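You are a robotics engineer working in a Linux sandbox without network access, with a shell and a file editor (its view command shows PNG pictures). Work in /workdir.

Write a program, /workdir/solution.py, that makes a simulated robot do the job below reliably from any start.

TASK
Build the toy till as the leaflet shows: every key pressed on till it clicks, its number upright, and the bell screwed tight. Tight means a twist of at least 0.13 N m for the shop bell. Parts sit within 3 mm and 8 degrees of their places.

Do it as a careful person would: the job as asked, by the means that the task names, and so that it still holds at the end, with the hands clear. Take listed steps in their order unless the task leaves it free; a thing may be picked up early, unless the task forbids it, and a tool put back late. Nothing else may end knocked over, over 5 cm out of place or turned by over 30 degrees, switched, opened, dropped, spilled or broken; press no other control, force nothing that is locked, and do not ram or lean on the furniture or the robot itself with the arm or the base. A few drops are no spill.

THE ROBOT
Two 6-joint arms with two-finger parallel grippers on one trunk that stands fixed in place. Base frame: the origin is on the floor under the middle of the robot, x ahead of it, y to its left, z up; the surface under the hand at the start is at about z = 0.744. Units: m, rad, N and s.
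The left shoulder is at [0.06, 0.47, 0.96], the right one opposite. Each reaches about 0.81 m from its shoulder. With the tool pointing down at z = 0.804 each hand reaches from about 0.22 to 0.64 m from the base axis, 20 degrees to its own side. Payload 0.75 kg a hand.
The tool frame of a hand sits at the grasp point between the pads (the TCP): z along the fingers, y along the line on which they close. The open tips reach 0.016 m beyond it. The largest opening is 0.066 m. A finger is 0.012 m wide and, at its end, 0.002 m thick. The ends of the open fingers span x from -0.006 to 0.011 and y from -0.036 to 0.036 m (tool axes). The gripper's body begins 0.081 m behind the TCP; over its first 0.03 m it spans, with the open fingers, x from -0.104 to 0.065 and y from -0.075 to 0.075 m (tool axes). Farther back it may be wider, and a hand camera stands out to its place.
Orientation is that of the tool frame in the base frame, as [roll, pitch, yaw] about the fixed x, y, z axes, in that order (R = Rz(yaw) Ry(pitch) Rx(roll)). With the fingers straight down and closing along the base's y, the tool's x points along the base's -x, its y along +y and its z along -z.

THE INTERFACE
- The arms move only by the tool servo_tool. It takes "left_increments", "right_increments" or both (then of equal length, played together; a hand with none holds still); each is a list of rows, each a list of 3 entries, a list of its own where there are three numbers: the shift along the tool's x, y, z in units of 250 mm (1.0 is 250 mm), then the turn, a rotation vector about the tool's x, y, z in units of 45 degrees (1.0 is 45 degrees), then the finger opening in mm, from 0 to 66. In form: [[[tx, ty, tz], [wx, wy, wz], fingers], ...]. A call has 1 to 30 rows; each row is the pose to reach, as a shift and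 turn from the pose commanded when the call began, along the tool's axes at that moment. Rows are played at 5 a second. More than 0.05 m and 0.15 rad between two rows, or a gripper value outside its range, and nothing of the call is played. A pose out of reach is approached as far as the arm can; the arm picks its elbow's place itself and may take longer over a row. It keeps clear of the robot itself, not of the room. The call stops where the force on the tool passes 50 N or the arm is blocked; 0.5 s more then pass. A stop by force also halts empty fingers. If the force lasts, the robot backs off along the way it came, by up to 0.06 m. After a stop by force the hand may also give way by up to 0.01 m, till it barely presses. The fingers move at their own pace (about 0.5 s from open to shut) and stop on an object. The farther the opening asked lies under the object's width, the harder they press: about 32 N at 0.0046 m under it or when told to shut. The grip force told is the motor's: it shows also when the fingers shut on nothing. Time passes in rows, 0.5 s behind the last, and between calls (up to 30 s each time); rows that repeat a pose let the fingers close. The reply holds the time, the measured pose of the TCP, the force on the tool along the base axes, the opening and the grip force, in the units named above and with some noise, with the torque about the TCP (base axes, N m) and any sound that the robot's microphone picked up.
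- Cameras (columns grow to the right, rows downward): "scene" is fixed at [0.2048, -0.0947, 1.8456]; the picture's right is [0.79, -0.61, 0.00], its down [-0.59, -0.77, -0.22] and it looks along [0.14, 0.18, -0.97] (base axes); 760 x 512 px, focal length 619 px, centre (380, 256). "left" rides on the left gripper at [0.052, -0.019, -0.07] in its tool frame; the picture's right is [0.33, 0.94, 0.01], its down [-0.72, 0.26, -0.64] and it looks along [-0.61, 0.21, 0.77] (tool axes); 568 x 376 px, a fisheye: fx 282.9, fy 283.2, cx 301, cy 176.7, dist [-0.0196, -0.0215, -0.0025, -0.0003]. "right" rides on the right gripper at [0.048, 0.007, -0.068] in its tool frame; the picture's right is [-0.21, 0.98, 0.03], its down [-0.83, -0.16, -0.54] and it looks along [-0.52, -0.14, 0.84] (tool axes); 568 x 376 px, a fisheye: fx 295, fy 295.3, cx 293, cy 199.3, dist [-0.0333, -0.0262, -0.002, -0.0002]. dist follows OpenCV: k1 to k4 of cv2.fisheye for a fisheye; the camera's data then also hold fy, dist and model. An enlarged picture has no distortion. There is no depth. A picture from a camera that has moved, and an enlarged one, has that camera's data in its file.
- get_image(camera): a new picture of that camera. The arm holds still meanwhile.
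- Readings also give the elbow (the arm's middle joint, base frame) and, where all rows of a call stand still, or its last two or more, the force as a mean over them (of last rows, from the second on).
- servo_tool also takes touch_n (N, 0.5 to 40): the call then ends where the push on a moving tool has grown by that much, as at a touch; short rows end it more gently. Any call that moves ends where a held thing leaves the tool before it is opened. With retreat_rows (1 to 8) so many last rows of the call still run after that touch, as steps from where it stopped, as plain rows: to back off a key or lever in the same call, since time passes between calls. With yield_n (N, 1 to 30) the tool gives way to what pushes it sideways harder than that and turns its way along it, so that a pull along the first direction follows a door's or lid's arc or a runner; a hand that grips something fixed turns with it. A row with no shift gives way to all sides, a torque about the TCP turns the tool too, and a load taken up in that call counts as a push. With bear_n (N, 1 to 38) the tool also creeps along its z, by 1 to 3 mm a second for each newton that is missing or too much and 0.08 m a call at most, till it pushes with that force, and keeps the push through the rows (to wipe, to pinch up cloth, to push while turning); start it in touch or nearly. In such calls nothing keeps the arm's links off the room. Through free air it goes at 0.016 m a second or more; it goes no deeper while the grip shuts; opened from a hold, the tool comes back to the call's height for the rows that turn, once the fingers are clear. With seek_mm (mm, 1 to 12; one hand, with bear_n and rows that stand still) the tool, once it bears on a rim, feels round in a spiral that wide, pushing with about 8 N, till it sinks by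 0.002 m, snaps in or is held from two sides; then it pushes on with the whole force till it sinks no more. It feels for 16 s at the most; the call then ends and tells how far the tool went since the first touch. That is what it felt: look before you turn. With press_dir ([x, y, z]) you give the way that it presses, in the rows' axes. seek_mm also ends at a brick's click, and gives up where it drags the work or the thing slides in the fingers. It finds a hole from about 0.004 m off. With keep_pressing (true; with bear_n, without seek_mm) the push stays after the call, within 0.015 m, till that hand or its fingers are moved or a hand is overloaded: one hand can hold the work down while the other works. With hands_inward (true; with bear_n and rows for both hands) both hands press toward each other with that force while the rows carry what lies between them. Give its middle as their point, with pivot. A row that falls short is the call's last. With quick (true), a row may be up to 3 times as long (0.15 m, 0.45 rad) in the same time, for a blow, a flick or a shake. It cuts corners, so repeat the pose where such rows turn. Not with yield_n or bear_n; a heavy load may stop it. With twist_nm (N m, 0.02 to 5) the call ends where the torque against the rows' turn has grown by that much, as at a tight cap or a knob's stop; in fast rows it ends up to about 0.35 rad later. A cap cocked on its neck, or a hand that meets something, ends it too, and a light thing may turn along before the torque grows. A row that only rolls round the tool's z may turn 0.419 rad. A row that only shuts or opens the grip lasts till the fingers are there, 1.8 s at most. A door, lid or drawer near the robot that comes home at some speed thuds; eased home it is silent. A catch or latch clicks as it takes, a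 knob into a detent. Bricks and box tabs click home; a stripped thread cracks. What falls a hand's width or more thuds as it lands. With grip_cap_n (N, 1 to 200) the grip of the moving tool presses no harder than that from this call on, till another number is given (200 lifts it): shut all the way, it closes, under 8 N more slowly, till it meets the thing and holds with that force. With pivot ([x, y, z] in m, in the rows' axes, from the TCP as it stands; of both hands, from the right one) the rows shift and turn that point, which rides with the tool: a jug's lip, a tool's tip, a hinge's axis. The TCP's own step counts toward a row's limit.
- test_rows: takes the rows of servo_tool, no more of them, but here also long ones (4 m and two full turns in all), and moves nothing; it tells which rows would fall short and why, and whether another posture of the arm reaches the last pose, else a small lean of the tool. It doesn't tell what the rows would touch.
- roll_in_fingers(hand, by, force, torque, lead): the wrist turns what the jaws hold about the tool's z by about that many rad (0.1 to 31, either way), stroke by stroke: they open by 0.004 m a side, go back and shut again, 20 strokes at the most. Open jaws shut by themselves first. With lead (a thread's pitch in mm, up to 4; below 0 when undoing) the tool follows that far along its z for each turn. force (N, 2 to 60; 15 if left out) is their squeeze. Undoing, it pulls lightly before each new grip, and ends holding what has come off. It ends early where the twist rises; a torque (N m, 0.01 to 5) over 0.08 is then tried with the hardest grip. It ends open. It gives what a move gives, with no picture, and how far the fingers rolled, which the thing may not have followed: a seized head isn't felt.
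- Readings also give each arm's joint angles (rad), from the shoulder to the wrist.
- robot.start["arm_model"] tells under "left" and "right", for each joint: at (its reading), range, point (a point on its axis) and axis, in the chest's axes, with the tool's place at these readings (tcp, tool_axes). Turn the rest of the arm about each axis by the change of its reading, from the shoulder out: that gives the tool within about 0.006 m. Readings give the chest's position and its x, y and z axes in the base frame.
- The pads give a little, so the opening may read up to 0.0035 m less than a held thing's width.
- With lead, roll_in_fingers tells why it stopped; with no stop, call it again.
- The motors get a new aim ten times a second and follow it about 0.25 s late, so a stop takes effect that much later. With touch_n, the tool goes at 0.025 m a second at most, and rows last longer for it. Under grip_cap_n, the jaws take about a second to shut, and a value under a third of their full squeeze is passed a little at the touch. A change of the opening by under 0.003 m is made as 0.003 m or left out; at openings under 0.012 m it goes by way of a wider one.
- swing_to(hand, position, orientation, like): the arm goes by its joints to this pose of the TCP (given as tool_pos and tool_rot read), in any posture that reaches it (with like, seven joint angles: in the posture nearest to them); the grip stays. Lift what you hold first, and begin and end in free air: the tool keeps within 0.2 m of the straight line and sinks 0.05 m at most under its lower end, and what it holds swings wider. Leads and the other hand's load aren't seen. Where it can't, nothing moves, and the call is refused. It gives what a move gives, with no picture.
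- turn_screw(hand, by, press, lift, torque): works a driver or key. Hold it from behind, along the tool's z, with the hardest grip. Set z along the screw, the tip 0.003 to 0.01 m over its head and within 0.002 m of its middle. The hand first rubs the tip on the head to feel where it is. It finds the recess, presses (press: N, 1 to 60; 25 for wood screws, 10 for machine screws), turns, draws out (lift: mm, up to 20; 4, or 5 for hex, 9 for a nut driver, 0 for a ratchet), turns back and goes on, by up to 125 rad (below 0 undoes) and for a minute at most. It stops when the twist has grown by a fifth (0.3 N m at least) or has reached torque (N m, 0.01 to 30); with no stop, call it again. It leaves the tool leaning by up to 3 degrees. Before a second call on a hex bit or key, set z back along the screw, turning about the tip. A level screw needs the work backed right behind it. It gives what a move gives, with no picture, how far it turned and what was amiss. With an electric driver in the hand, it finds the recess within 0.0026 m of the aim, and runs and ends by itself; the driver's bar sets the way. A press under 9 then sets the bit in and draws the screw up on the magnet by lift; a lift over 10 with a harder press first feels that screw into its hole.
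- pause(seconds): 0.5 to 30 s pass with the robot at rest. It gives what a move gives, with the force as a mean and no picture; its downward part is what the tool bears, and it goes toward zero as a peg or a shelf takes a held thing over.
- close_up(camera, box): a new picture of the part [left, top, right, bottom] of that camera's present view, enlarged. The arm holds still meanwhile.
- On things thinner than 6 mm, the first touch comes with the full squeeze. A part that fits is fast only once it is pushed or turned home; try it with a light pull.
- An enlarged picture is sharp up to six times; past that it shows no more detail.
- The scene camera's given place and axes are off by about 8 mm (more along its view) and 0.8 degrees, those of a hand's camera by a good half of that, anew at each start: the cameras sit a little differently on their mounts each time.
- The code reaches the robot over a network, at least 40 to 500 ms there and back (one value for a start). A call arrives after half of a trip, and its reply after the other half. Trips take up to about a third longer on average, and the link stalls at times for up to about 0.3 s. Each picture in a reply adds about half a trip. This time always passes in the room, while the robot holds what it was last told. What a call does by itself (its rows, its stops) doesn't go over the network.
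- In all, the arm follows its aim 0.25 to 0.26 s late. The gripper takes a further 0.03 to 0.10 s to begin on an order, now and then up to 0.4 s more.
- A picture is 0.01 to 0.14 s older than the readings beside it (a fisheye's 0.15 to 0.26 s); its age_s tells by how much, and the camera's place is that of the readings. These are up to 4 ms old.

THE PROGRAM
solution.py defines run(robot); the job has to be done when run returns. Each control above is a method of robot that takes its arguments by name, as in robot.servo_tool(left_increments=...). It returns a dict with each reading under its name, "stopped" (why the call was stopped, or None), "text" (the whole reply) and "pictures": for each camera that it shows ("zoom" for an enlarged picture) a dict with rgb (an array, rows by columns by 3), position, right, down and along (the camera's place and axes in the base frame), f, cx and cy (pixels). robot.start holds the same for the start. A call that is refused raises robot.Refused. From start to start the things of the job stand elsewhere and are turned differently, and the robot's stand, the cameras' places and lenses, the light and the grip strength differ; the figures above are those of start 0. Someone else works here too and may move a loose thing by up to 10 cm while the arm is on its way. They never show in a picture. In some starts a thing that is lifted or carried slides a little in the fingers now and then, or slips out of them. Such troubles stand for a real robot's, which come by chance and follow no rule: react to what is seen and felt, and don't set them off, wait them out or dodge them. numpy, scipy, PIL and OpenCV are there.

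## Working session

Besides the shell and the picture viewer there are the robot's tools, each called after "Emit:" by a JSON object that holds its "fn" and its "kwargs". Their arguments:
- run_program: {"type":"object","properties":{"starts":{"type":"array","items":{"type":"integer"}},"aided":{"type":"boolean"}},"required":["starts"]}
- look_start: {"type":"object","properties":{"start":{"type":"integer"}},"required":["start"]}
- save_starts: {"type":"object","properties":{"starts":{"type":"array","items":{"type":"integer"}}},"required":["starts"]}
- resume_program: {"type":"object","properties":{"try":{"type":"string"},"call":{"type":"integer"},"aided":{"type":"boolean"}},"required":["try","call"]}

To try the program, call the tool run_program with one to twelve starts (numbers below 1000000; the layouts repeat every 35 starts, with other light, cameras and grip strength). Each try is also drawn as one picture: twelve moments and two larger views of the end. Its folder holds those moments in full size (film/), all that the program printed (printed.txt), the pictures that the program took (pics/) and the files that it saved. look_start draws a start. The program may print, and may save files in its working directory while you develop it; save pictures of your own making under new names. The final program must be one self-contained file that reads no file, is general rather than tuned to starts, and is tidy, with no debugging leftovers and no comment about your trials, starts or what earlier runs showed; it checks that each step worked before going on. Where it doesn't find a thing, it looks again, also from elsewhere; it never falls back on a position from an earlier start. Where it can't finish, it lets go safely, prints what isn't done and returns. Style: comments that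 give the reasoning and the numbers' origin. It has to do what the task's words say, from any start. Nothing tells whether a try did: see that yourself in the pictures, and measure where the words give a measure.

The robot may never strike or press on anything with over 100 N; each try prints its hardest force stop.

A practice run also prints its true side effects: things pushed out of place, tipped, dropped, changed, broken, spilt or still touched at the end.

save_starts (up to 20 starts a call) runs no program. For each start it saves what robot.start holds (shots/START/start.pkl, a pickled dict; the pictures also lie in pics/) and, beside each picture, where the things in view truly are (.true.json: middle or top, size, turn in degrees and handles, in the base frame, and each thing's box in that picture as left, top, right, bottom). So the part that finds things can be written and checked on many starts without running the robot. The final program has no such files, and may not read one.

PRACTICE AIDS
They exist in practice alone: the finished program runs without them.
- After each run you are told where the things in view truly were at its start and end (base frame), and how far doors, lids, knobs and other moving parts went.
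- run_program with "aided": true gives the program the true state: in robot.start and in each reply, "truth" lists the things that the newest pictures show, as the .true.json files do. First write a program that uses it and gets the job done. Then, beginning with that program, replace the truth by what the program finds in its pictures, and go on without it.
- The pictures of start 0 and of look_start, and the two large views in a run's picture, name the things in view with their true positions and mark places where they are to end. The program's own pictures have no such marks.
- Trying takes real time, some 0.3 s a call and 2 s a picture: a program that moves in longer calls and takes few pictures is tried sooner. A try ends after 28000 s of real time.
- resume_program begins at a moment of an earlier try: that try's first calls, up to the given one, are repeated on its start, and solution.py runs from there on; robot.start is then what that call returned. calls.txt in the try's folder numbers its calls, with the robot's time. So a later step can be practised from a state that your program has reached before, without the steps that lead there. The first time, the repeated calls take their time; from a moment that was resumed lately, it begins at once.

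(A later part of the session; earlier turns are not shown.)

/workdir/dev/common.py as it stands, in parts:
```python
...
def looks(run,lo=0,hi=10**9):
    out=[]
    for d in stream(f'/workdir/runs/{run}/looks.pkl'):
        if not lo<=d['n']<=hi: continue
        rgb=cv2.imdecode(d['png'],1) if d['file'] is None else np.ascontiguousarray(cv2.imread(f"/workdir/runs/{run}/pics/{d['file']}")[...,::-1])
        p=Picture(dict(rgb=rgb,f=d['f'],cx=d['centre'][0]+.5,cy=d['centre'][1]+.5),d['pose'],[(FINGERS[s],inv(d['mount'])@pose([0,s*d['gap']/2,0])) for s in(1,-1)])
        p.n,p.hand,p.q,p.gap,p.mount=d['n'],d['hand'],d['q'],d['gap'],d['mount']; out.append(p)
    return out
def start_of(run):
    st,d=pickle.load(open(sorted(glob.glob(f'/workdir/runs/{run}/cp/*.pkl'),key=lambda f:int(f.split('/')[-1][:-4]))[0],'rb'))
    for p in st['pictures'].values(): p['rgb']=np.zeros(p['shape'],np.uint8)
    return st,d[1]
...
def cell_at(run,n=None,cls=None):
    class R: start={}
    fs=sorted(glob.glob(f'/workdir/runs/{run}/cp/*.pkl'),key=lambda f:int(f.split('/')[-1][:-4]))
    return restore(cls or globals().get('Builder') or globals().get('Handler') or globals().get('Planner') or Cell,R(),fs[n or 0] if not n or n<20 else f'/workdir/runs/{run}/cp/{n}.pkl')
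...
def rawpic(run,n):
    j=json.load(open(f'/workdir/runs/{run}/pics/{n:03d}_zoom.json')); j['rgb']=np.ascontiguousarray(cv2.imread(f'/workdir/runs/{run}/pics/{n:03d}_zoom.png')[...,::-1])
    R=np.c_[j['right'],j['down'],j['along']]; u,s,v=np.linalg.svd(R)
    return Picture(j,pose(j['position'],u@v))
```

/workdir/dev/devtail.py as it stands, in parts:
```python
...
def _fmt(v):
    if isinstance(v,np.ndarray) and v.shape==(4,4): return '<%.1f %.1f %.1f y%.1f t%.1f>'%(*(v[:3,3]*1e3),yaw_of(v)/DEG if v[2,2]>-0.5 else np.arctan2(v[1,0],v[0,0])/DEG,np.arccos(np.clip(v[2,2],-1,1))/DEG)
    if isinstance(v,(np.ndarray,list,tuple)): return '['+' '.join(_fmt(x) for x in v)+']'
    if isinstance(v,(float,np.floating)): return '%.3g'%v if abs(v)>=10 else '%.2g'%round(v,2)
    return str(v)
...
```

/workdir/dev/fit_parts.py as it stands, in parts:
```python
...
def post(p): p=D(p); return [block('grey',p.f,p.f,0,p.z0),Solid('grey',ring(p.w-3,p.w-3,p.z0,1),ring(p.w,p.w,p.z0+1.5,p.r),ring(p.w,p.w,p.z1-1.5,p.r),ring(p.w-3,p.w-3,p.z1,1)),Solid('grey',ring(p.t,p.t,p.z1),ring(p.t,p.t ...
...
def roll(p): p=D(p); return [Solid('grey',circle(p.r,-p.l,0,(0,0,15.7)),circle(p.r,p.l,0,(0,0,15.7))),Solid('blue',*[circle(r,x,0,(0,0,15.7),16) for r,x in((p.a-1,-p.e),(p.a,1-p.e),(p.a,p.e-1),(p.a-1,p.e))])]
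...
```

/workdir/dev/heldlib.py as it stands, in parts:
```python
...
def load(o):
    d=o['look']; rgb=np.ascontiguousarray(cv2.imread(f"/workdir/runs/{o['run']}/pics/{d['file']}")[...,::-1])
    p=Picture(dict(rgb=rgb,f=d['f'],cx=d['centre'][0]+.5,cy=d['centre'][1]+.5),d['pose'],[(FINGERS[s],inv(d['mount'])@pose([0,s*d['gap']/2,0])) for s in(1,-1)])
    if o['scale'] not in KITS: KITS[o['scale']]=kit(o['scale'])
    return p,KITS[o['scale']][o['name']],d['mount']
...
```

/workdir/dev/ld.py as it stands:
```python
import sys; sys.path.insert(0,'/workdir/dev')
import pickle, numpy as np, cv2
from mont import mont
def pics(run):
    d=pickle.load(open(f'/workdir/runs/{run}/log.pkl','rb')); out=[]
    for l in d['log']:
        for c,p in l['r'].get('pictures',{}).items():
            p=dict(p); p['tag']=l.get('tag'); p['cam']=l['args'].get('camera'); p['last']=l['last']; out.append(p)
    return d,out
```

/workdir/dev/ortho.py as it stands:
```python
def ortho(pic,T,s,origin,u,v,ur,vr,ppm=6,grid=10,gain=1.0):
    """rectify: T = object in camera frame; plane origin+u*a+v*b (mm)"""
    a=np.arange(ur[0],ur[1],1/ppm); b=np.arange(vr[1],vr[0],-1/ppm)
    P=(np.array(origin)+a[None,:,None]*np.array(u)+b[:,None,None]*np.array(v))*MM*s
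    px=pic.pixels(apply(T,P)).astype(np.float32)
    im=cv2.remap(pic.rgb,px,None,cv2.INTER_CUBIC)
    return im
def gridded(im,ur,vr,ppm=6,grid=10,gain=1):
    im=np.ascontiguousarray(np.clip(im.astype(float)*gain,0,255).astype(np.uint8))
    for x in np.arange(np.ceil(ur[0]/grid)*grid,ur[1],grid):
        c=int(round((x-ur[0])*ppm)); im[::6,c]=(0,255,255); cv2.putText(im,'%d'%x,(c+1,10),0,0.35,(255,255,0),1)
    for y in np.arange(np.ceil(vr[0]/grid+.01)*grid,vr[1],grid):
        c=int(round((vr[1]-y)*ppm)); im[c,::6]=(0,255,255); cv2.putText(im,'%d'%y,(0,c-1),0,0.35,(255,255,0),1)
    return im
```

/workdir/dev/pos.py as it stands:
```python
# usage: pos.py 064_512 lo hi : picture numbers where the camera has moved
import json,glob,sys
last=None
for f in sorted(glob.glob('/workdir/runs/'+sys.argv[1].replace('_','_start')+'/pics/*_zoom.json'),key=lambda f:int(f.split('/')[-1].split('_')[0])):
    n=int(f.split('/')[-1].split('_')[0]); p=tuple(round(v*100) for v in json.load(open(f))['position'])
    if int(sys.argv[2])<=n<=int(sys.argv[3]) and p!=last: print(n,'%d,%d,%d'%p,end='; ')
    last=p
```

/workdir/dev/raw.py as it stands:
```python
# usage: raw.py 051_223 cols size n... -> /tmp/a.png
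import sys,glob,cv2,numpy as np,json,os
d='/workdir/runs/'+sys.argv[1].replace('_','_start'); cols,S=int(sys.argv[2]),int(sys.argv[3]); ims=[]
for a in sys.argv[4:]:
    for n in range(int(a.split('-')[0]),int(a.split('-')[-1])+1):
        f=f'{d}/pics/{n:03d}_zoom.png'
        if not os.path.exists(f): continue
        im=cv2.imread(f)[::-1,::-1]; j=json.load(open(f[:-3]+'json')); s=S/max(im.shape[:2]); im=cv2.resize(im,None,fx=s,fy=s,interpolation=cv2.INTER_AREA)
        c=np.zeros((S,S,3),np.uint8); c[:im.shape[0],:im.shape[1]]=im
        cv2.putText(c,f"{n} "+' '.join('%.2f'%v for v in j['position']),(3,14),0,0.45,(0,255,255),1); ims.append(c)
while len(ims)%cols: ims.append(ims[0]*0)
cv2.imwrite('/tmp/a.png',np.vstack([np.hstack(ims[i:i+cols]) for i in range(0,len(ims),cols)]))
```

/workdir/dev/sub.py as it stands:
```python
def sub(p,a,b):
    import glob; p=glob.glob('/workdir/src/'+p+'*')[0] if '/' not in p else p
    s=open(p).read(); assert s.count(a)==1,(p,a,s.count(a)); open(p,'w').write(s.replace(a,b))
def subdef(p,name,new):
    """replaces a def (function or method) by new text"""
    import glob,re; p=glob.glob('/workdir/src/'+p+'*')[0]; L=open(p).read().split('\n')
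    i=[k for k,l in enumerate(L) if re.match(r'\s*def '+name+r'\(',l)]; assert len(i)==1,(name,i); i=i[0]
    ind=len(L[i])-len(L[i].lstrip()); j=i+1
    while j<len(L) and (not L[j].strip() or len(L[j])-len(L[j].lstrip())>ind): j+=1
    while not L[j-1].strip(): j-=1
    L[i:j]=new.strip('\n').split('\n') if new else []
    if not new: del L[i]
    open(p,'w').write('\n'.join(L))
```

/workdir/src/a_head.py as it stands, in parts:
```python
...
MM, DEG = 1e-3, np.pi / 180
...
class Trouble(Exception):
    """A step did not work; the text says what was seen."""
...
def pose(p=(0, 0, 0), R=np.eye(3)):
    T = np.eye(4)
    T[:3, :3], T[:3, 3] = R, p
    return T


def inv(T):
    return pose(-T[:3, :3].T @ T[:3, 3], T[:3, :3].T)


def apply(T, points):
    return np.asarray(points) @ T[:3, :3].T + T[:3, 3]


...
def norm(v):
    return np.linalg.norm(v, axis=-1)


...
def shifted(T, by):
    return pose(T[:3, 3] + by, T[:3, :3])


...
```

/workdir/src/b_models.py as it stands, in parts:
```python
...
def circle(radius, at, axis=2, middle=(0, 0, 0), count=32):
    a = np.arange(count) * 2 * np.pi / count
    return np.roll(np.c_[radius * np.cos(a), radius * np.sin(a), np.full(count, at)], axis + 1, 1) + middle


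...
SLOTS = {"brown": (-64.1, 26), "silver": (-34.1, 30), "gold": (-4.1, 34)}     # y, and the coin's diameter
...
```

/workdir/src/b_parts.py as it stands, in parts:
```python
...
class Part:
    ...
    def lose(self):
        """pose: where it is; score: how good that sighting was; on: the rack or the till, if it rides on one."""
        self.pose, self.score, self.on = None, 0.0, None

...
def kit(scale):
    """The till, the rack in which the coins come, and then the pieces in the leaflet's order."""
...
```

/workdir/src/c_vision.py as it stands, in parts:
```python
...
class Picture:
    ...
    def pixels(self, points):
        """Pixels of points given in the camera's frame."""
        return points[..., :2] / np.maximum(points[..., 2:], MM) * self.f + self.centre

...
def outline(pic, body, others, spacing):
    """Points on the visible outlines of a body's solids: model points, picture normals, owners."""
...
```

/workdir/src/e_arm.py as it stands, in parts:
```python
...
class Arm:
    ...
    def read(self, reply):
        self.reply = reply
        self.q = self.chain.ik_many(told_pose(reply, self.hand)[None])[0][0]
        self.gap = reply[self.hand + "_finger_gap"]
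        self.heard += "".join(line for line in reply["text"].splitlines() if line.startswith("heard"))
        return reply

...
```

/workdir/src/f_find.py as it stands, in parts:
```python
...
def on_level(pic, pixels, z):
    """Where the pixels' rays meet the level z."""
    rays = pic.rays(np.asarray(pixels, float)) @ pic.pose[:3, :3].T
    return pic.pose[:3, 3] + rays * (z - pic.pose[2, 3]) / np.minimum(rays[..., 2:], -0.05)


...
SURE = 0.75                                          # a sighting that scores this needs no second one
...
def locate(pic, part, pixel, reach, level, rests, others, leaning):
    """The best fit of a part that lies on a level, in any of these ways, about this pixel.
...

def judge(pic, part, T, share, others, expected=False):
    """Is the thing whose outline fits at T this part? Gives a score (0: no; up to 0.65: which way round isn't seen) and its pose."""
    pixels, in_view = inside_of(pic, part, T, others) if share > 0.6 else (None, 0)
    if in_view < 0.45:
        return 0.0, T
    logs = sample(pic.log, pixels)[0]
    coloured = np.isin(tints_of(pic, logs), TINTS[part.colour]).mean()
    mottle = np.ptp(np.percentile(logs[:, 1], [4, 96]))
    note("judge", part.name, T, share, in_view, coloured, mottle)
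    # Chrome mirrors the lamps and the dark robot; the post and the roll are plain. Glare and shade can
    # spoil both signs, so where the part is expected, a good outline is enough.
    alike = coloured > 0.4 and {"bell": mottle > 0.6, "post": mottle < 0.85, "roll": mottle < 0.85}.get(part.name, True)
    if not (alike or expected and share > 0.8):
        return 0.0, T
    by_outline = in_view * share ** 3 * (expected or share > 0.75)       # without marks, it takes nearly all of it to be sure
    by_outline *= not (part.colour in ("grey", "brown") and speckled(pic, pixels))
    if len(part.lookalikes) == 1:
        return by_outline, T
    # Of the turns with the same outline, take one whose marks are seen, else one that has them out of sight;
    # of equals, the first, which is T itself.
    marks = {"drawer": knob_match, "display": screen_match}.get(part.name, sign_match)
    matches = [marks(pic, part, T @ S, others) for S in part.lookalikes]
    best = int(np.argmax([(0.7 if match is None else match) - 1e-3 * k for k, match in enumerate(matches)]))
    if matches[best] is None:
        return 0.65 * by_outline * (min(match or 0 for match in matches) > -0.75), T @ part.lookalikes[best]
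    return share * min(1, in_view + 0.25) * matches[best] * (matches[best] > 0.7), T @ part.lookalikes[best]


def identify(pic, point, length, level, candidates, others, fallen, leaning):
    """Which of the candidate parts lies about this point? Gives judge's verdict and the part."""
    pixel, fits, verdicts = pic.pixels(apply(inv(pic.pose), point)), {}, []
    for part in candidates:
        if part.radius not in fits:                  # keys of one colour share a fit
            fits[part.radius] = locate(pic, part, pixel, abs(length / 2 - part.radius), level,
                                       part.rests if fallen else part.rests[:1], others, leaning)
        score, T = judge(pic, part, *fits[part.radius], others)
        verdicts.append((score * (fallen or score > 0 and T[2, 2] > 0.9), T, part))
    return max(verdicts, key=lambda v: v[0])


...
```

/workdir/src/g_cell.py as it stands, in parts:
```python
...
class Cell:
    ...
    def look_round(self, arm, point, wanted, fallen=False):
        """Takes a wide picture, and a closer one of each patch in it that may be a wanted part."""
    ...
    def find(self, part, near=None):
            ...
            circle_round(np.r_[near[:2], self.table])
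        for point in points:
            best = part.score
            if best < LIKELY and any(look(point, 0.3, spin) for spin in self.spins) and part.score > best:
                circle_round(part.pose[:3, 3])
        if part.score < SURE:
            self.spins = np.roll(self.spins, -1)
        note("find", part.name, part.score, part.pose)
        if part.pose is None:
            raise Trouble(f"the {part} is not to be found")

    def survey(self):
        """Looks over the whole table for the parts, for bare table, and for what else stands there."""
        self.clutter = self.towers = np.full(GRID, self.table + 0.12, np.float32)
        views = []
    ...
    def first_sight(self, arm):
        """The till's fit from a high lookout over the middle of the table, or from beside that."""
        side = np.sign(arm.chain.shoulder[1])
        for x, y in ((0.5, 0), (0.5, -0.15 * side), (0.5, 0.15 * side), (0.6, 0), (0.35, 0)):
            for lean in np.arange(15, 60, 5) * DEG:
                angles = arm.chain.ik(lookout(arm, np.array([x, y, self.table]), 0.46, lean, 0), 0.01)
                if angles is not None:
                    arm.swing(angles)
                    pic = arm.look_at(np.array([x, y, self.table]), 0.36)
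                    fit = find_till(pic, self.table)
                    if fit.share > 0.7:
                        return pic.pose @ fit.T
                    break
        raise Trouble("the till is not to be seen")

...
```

```bash
cd /workdir && python3 - <<'E'
import json,glob,numpy as np
for n in list(range(176,300))+[1162,1165,1166,1173,1175,1183,1188]:
    try: j=json.load(open(f'runs/068_start534/pics/{n:03d}_zoom.json'))
    except FileNotFoundError: continue
    import cv2; h,w=cv2.imread(f'runs/068_start534/pics/{n:03d}_zoom.png').shape[:2]
    p=np.array(j['position']); ray=np.array(j['along'])+(w/2-j['cx'])/j['f']*np.array(j['right'])+(h/2-j['cy'])/j['f']*np.array(j['down'])
    t=(0.763-p[2])/ray[2]; s=p+t*ray
    print(n,'%d,%d r%d'%(s[0]*1e3,s[1]*1e3,w/2/j['f']*t*1e3),end=' | ')
E
python3 dev/raw.py 068_534 6 240 204-232
```

```text
176 761,391 r174 | 177 581,124 r80 | 179 647,-29 r83 | 180 601,136 r76 | 181 581,113 r58 | 182 767,319 r57 | 183 586,322 r71 | 184 692,344 r62 | 185 616,304 r66 | 190 292,-529 r206 | 191 350,-321 r127 | 192 254,-430 r76 | 193 266,-346 r89 | 194 400,-350 r90 | 195 573,-450 r79 | 196 266,-331 r96 | 197 261,-387 r80 | 198 282,-324 r103 | 199 364,-694 r76 | 200 347,-624 r73 | 201 396,-366 r64 | 204 472,-525 r202 | 205 431,-351 r68 | 207 646,-520 r200 | 208 529,-667 r72 | 210 641,-307 r205 | 211 583,-327 r56 | 212 615,-98 r68 | 213 601,-500 r77 | 216 470,-314 r204 | 217 439,-260 r164 | 218 466,-154 r83 | 219 369,-152 r100 | 220 350,-151 r104 | 221 379,-162 r71 | 222 355,-188 r66 | 223 680,-141 r59 | 225 288,-313 r202 | 226 225,-323 r73 | 227 202,-272 r79 | 228 235,-301 r82 | 229 163,-181 r99 | 230 181,-247 r84 | 231 215,-192 r87 | 232 281,-218 r78 | 233 378,-117 r76 | 235 412,-80 r77 | 236 270,-420 r76 | 237 379,-140 r75 | 238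 253,-377 r73 | 239 129,-187 r101 | 240 379,-145 r54 | 242 286,-106 r200 | 243 174,-56 r90 | 244 253,-148 r75 | 245 210,-127 r74 | 246 222,-136 r73 | 247 190,-110 r75 | 248 224,-60 r82 | 249 230,-142 r74 | 250 562,-155 r85 | 253 459,-104 r202 | 254 795,-72 r77 | 255 599,180 r77 | 257 635,-101 r202 | 259 511,-18 r323 | 263 269,562 r213 | 264 147,531 r89 | 265 195,513 r80 | 266 165,515 r82 | 267 131,560 r95 | 268 102,634 r93 | 269 149,580 r95 | 271 140,697 r90 | 272 287,759 r79 | 273 400,781 r82 | 275 452,561 r209 | 276 187,726 r106 | 278 435,781 r82 | 279 491,789 r80 | 280 213,731 r101 | 282 629,554 r209 | 283 545,512 r82 | 285 597,502 r84 | 286 543,513 r83 | 287 594,503 r85 | 289 639,352 r210 | 290 749,162 r111 | 291 762,145 r119 | 293 763,158 r113 | 294 558,333 r85 | 295 620,306 r75 | 297 469,354 r216 | 298 729,360 r89 | 299 632,644 r90 | 1162 559,-481 r54 | 1165 547,-491 r66 | 1166 558,-491 r65 | 1173 532,-503 r65 | 1175 550,-505 r64 | 1183 555,-490 r65 | 1188 568,-480 r66 | 
```

View /tmp/a.png

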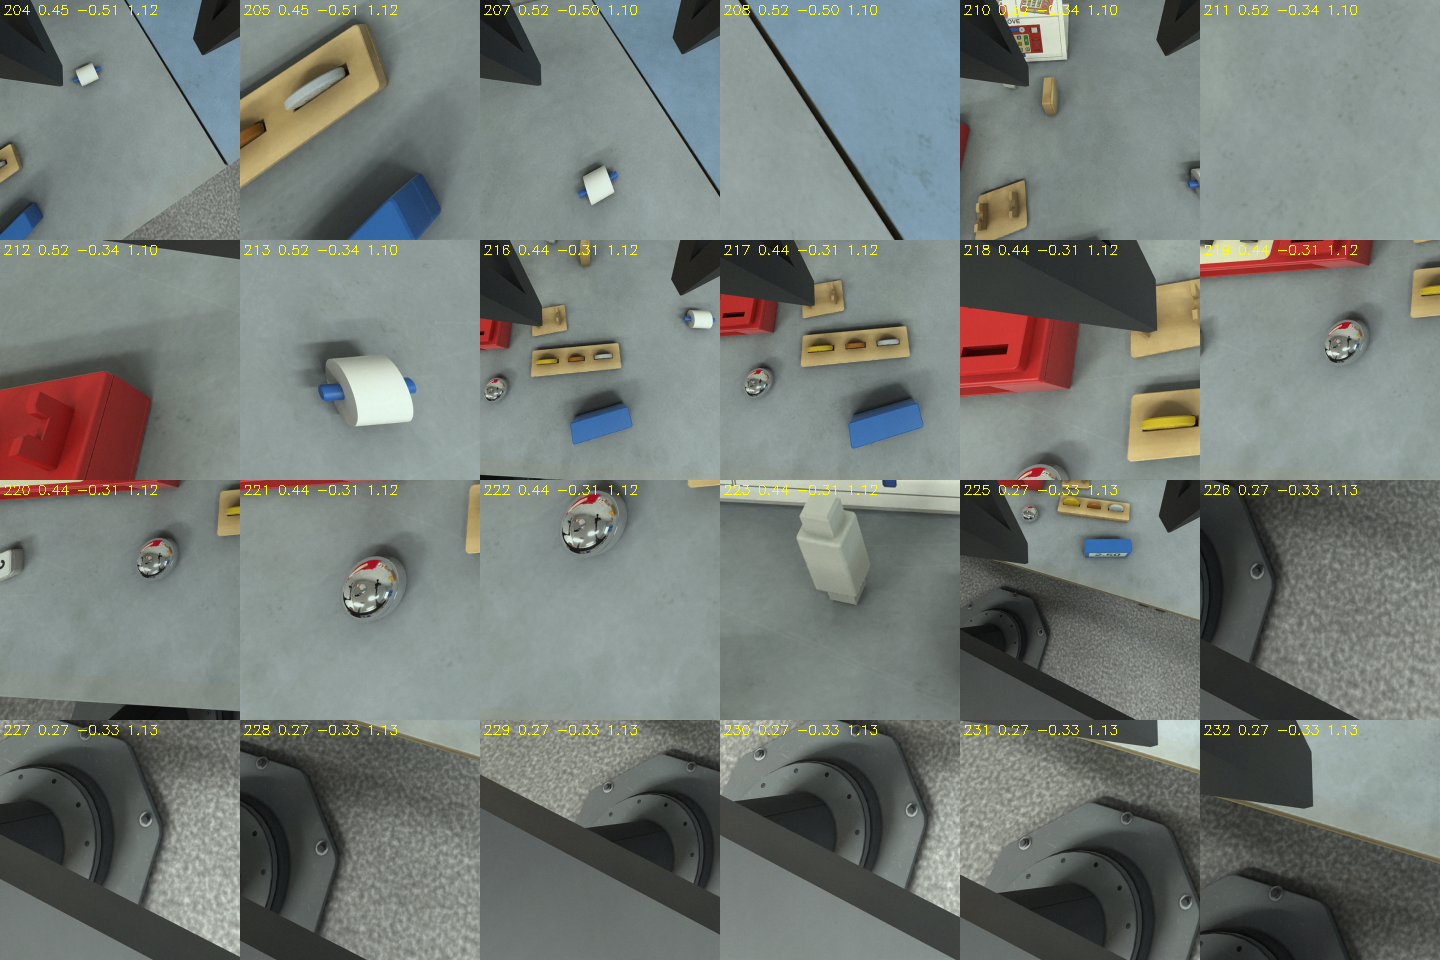

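```bash
cd /workdir && cat > /tmp/t.py <<'E'
exec(open('dev/common.py').read())
K=kit(1.01); roll=K['roll']
for n in (213,195):
  pic=rawpic('068_start534',n)
  for level in (0.7475,0.74,0.755):
    T,share=locate(pic,roll,pic.size/2,0.03,level,roll.rests,[],False)
    spot=on_level(pic,pic.size/2,level+0.015)
    for off in (None,(0,0),(-.008,0),(-.015,0),(0,.008),(-.01,.01),(0,-.008)):
        others=[] if off is None else [(roll.solids,inv(pic.pose)@shifted(T,[*off,0]))]
        res=[]
        for name in ('post','bell','1'):
            best=max((identify(pic,spot,level,L,[K[name]],others,False,False) for L in (0.02,0.035,0.05)),key=lambda v:v[0])
            res.append('%s %.2f'%(name,best[0]))
        if any(not r.endswith('0.00') for r in res): print(n,level,off,res)
E
OMP_NUM_THREADS=1 python3 /tmp/t.py; python3 - <<'E'
import json,glob,numpy as np,cv2
for n in list(range(60,620)):
    try: j=json.load(open(f'/workdir/runs/068_start534/pics/{n:03d}_zoom.json'))
    except FileNotFoundError: continue
    h,w=cv2.imread(f'/workdir/runs/068_start534/pics/{n:03d}_zoom.png').shape[:2]
    p=np.array(j['position']); ray=np.array(j['along'])+(w/2-j['cx'])/j['f']*np.array(j['right'])+(h/2-j['cy'])/j['f']*np.array(j['down'])
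    t=(0.763-p[2])/ray[2]; s=p+t*ray
    for name,q in (('post',(0.704,-0.167)),('roll',(0.56,-0.491))):
        if np.hypot(*(s[:2]-q))<0.09: print(name,n,'%d,%d r%d'%(s[0]*1e3,s[1]*1e3,w/2/j['f']*t*1e3),end=' | ')
E
```

```text
post 169 675,-158 r79 | roll 195 573,-450 r79 | roll 213 601,-500 r77 | post 223 680,-141 r59 | roll 388 568,-483 r85 | 
```

```bash
cd /workdir && python3 dev/pos.py 068_534 376 420; echo; python3 dev/raw.py 068_534 4 360 169 379 387 388-393; cat > /tmp/t.py <<'E'
exec(open('dev/common.py').read())
K=kit(1.01); roll=K['roll']
pic=rawpic('068_start534',388)
for level in (0.7475,0.74,0.755):
    T,share=locate(pic,roll,pic.size/2,0.03,level,roll.rests,[],False)
    spot=on_level(pic,pic.size/2,level+0.015); print(level,_fmt(T),share)
    for off in (None,(0,0),(-.008,0),(.008,0),(0,.008),(0,-.008)):
        others=[] if off is None else [(roll.solids,inv(pic.pose)@shifted(T,[*off,0]))]
        res=[]
        for name in ('post','bell'):
            best=max((identify(pic,spot,level,L,[K[name]],others,True,False) for L in (0.02,0.05,0.072)),key=lambda v:v[0])
            res.append('%s %.2f'%(name,best[0]))
        if any(not r.endswith('0.00') for r in res): print(level,off,res)
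E
OMP_NUM_THREADS=1 python3 /tmp/t.py
```

```text
379 46,-56,104; 387 56,-55,103; 393 25,22,88; 398 26,22,88; 400 36,51,88; 410 47,16,90; 415 47,16,89; 417 42,33,89; 
0.7475 <558.3 -503.0 763.5 y102.8 t0.0> 0.9655172413793104
0.74 <558.0 -501.1 756.0 y103.0 t0.0> 0.6929824561403509
0.755 <558.5 -504.5 771.0 y102.8 t0.0> 0.8559322033898306
```

View /tmp/a.png

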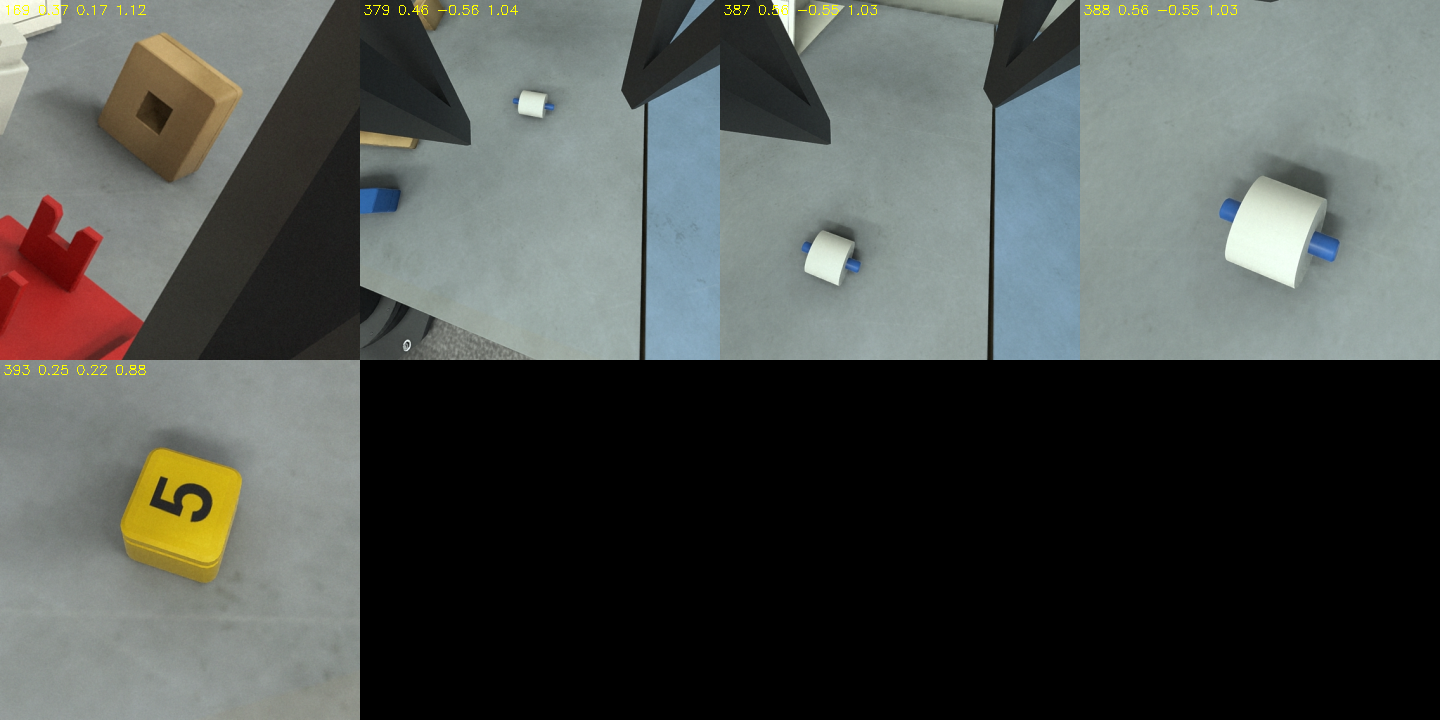

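```bash
cd /workdir && grep -n "def overlap" -A8 src/*.py | cut -d- -f3- ; cat > /tmp/t.py <<'E'
exec(open('dev/common.py').read())
K=kit(1.01); roll=K['roll']; post=K['post']
pic=rawpic('068_start534',388); level=0.7475
T,share=locate(pic,roll,pic.size/2,0.03,level,roll.rests,[],False)
spot=on_level(pic,pic.size/2,level+0.015); rng=np.random.default_rng(1); out=[]
for k in range(260):
    off=rng.normal(size=2)*0.005
    others=[(roll.solids,inv(pic.pose)@shifted(T,[*off,0]))]
    L=rng.choice([0.02,0.04,0.072,0.072])
    s,P,_=identify(pic,spot+np.r_[rng.normal(size=2)*0.003,0],level,L,[post],others,True,False) if 0 else identify(pic,spot+np.r_[rng.normal(size=2)*0.003,0],L,level,[post],others,True,False)
    if s>0.3: out.append((s,off,L,P,others))
out.sort(key=lambda o:-o[0]); print(len(out)); ims=[]
for s,off,L,P,others in out[:4]:
    pts=outline(pic,(post.solids,inv(pic.pose)@P),others,3)[0]; al=outline(pic,(post.solids,inv(pic.pose)@P),[],3)[0]
    print('%.2f'%s,off*1e3,L,_fmt(P),len(pts),len(al))
    im=pic.rgb[...,::-1].copy()
    for Q,col in ((al,(0,0,255)),(pts,(0,255,0))):
        for p in pic.pixels(apply(inv(pic.pose)@P,Q)): cv2.circle(im,tuple(np.int32(p)),2,col,-1)
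    ims.append(cv2.resize(im[::-1,::-1],(340,340)))
if ims: cv2.imwrite('/tmp/a.png',np.hstack(ims))
E
OMP_NUM_THREADS=1 timeout 560 python3 /tmp/t.py
```

```text
src/a_head.py:96:def overlap(a, b):
    """Do two sets of points cover any of the same ground?"""
    return cv2.intersectConvexConvex(*(cv2.convexHull(np.float32(p[:, :2] / MM)) for p in (a, b)))[0] > 0


def nudge(T, step):
    """T moved by a shift and a turn (six numbers) in its own axes."""
    return T @ pose(step[:3], turn(step[3:]))

176
0.99 [-1.   3.1] 0.02 <555.8 -504.8 780.8 y23.3 t0.0> 19 169
0.99 [-0.3  2.6] 0.072 <560.4 -504.5 780.8 y13.3 t0.0> 31 165
0.99 [-0.3  1.2] 0.04 <560.7 -505.4 780.8 y13.0 t0.0> 31 165
0.92 [-1.   4.3] 0.04 <560.5 -504.6 780.8 y13.0 t0.0> 49 165
```

View /tmp/a.png

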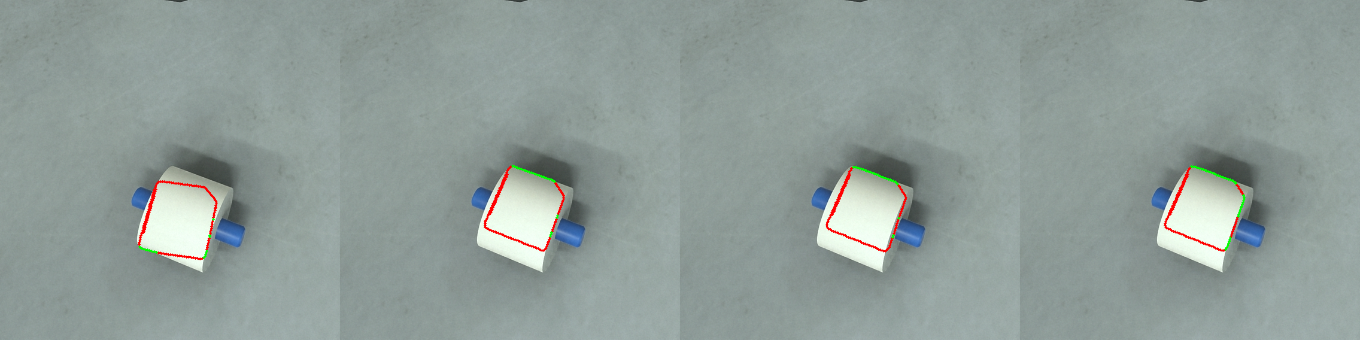

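```bash
cd /workdir && cat > /tmp/e.py <<'E'
exec(open('dev/sub.py').read())
sub('f_find','''    by_outline = in_view * share ** 3 * (expected or share > 0.75)       # without marks, it takes nearly all of it to be sure
''','''    # Without marks, it takes nearly all of the outline to be sure. Before a known thing of the same colour, little of it counts.
    counted, whole = (len(outline(pic, (part.solids, inv(pic.pose) @ T), bodies, 4)[0]) for bodies in (others, []))
    by_outline = min(in_view, 1.15 * counted / max(whole, 1)) * share ** 3 * (expected or share > 0.75)
''')
sub('g_cell','''        if part.pose is None:
            raise Trouble(f"the {part} is not to be found")
''','''        if part.pose is None:
            for other in self.loose if near is not None else ():         # it may have been taken for one of these
                if norm((other.pose[:3, 3] - near)[:2]) < part.radius + other.radius:
                    other.lose()
            raise Trouble(f"the {part} is not to be found")
''')
E
grep -q "counted, whole" src/f_find.py || python3 /tmp/e.py; OMP_NUM_THREADS=1 timeout 560 python3 /tmp/t.py; cat dev/t_find.py | head -30
```

```text
91
0.50 [-3.9 -0.9] 0.072 <560.0 -502.5 780.8 y12.0 t0.0> 97 165
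0.50 [-3.9 -1.3] 0.02 <560.0 -502.5 780.8 y12.1 t0.0> 97 165
0.50 [-4.3 -1.3] 0.04 <560.0 -502.4 780.8 y12.1 t0.0> 98 165
0.49 [-3.3 -1. ] 0.072 <560.0 -502.5 780.8 y12.0 t0.0> 97 165
# replays the survey's wide pictures of runs (no close-ups): t_find.py RUN.. 
exec(open('/workdir/dev/common.py').read())
out=[]
def note(*a):
    if a[0]=='coin' or a[0]=='judge' and a[1]=='rack': J.append(' '.join(_fmt(v) for v in a[1:4]))
for run in sys.argv[1:]:
    run=run.replace('_','_start'); c=cell_at(run); J=[]
    for p in list(c.parts.values())[1:]: p.lose()
    L=looks(run); W=[p for a,p in zip(L,L[1:]) if norm((a.pose-p.pose)[:3,3])>0.01][-18:]
    class A: look_at=lambda s,*a:p
    t0=time.time(); src=None
    for p in W:
        b=[c.parts[n].score for n in SLOTS]
        c.look_round(A(),None,[q for q in c.parts.values() if q.name not in SLOTS])
        if b!=[c.parts[n].score for n in SLOTS]: src=p
    TR=truth(int(run.split('start')[1])%35,c.till.pose)
    for q in c.pieces:
        if q.pose is None and 0:
            for p in W:
                if q.pose is None: c.comb(A(),Overview(p,c.table),q)
            print('combed',q.name)
    print(run,'%.0fs'%(time.time()-t0),*[f'{q.name}:{q.score:.2f}'+('' if q.pose is None or q.name not in TR or norm((apply(q.pose,q.middle)-TR[q.name][:3,3])[:2])<.007 else '!%.0f'%(1e3*norm((apply(q.pose,q.middle)-TR[q.name][:3,3])[:2]))) for q in c.parts.values()])
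    print('till',_fmt(c.parts['post'].pose),_fmt(c.parts['bell'].pose))
    print('   ',' | '.join(J[:12]))
    if src:
        p=src; im=p.rgb.copy(); r=c.parts['rack']
        for q in [r]+[c.parts[n] for n in SLOTS if c.parts[n].pose is not None]:
            T=inv(p.pose)@q.pose
            for u in p.pixels(apply(T,outline(p,(q.solids,T),c.hiding(p,[q]),5)[0])): im[int(round(u[1])),int(round(u[0]))]=(255,0,0)
        T=inv(p.pose)@r.pose; k=int(.19*p.f/T[2,3]); out.append(cv2.resize(cv2.getRectSubPix(im,(k,k),tuple(p.pixels(T[:3,3]))),(380,380))[::-1,::-1])
```

```bash
cd /workdir && cat > /tmp/e.py <<'E'
exec(open('dev/sub.py').read())
sub('g_cell','''        for x, y in ((0.5, 0), (0.5, -0.15 * side), (0.5, 0.15 * side), (0.6, 0), (0.35, 0)):
''','''        for spin, (x, y) in itertools.product((0, 50, -50), ((0.5, 0), (0.5, -0.15 * side), (0.5, 0.15 * side), (0.6, 0), (0.35, 0))):
''')
sub('g_cell','0.46, lean, 0), 0.01)','0.46, lean, spin * DEG), 0.01)')
E
grep -q "0.46, lean, spin" src/g_cell.py || python3 /tmp/e.py
cat > /tmp/t2.py <<'E'
exec(open('/workdir/dev/common.py').read())
new=judge
src=open('old/src_065/f_find.py').read(); exec(src[src.index('def judge'):src.index('def identify')]); old=judge
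for f in sorted(glob.glob('runs/06[17]_*/looks.pkl')):
    run=f.split('/')[1]; c=cell_at(run); n=min(int(g.split('/')[-1][:-4]) for g in glob.glob(f'runs/{run}/cp/*.pkl'))
    L=looks(run,0,n); W=[p for a,p in zip(L,L[1:]) if norm((a.pose-p.pose)[:3,3])>0.01][-19:-1]
    class A: look_at=lambda s,*a:p
    S=[]
    for judge in (old,new):
        for q in list(c.parts.values())[1:]: q.lose()
        for p in W: c.look_round(A(),None,[q for q in c.parts.values() if q.name not in SLOTS])
        S.append({q.name:q.score for q in c.parts.values()})
    print(run,[sum(v>=SURE for v in s.values()) for s in S],{k:(round(S[0][k],2),round(S[1][k],2)) for k in S[0] if abs(S[0][k]-S[1][k])>0.02},flush=True)
E
OMP_NUM_THREADS=1 timeout 500 python3 /tmp/t2.py | sed 's/np.float64//g'; python3 dev/final.py
```

```text
061_start294 [np.int64(20), np.int64(20)] {}
061_start357 [np.int64(19), np.int64(19)] {}
061_start364 [np.int64(20), np.int64(20)] {}
061_start371 [np.int64(20), np.int64(20)] {}
061_start380 [np.int64(19), np.int64(19)] {}
061_start393 [np.int64(19), np.int64(19)] {}
061_start411 [np.int64(19), np.int64(19)] {}
061_start425 [np.int64(19), np.int64(19)] {}
067_start522 [np.int64(19), np.int64(19)] {'rack': ((0.91), (0.95)), 'brown': ((0.91), (0.95)), 'silver': ((0.93), (1.0))}
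067_start523 [np.int64(21), np.int64(21)] {}
067_start524 [np.int64(18), np.int64(18)] {}
067_start525 [np.int64(19), np.int64(19)] {}
067_start526 [np.int64(19), np.int64(19)] {}
067_start527 [np.int64(20), np.int64(20)] {}
2480 lines; longest 146
```

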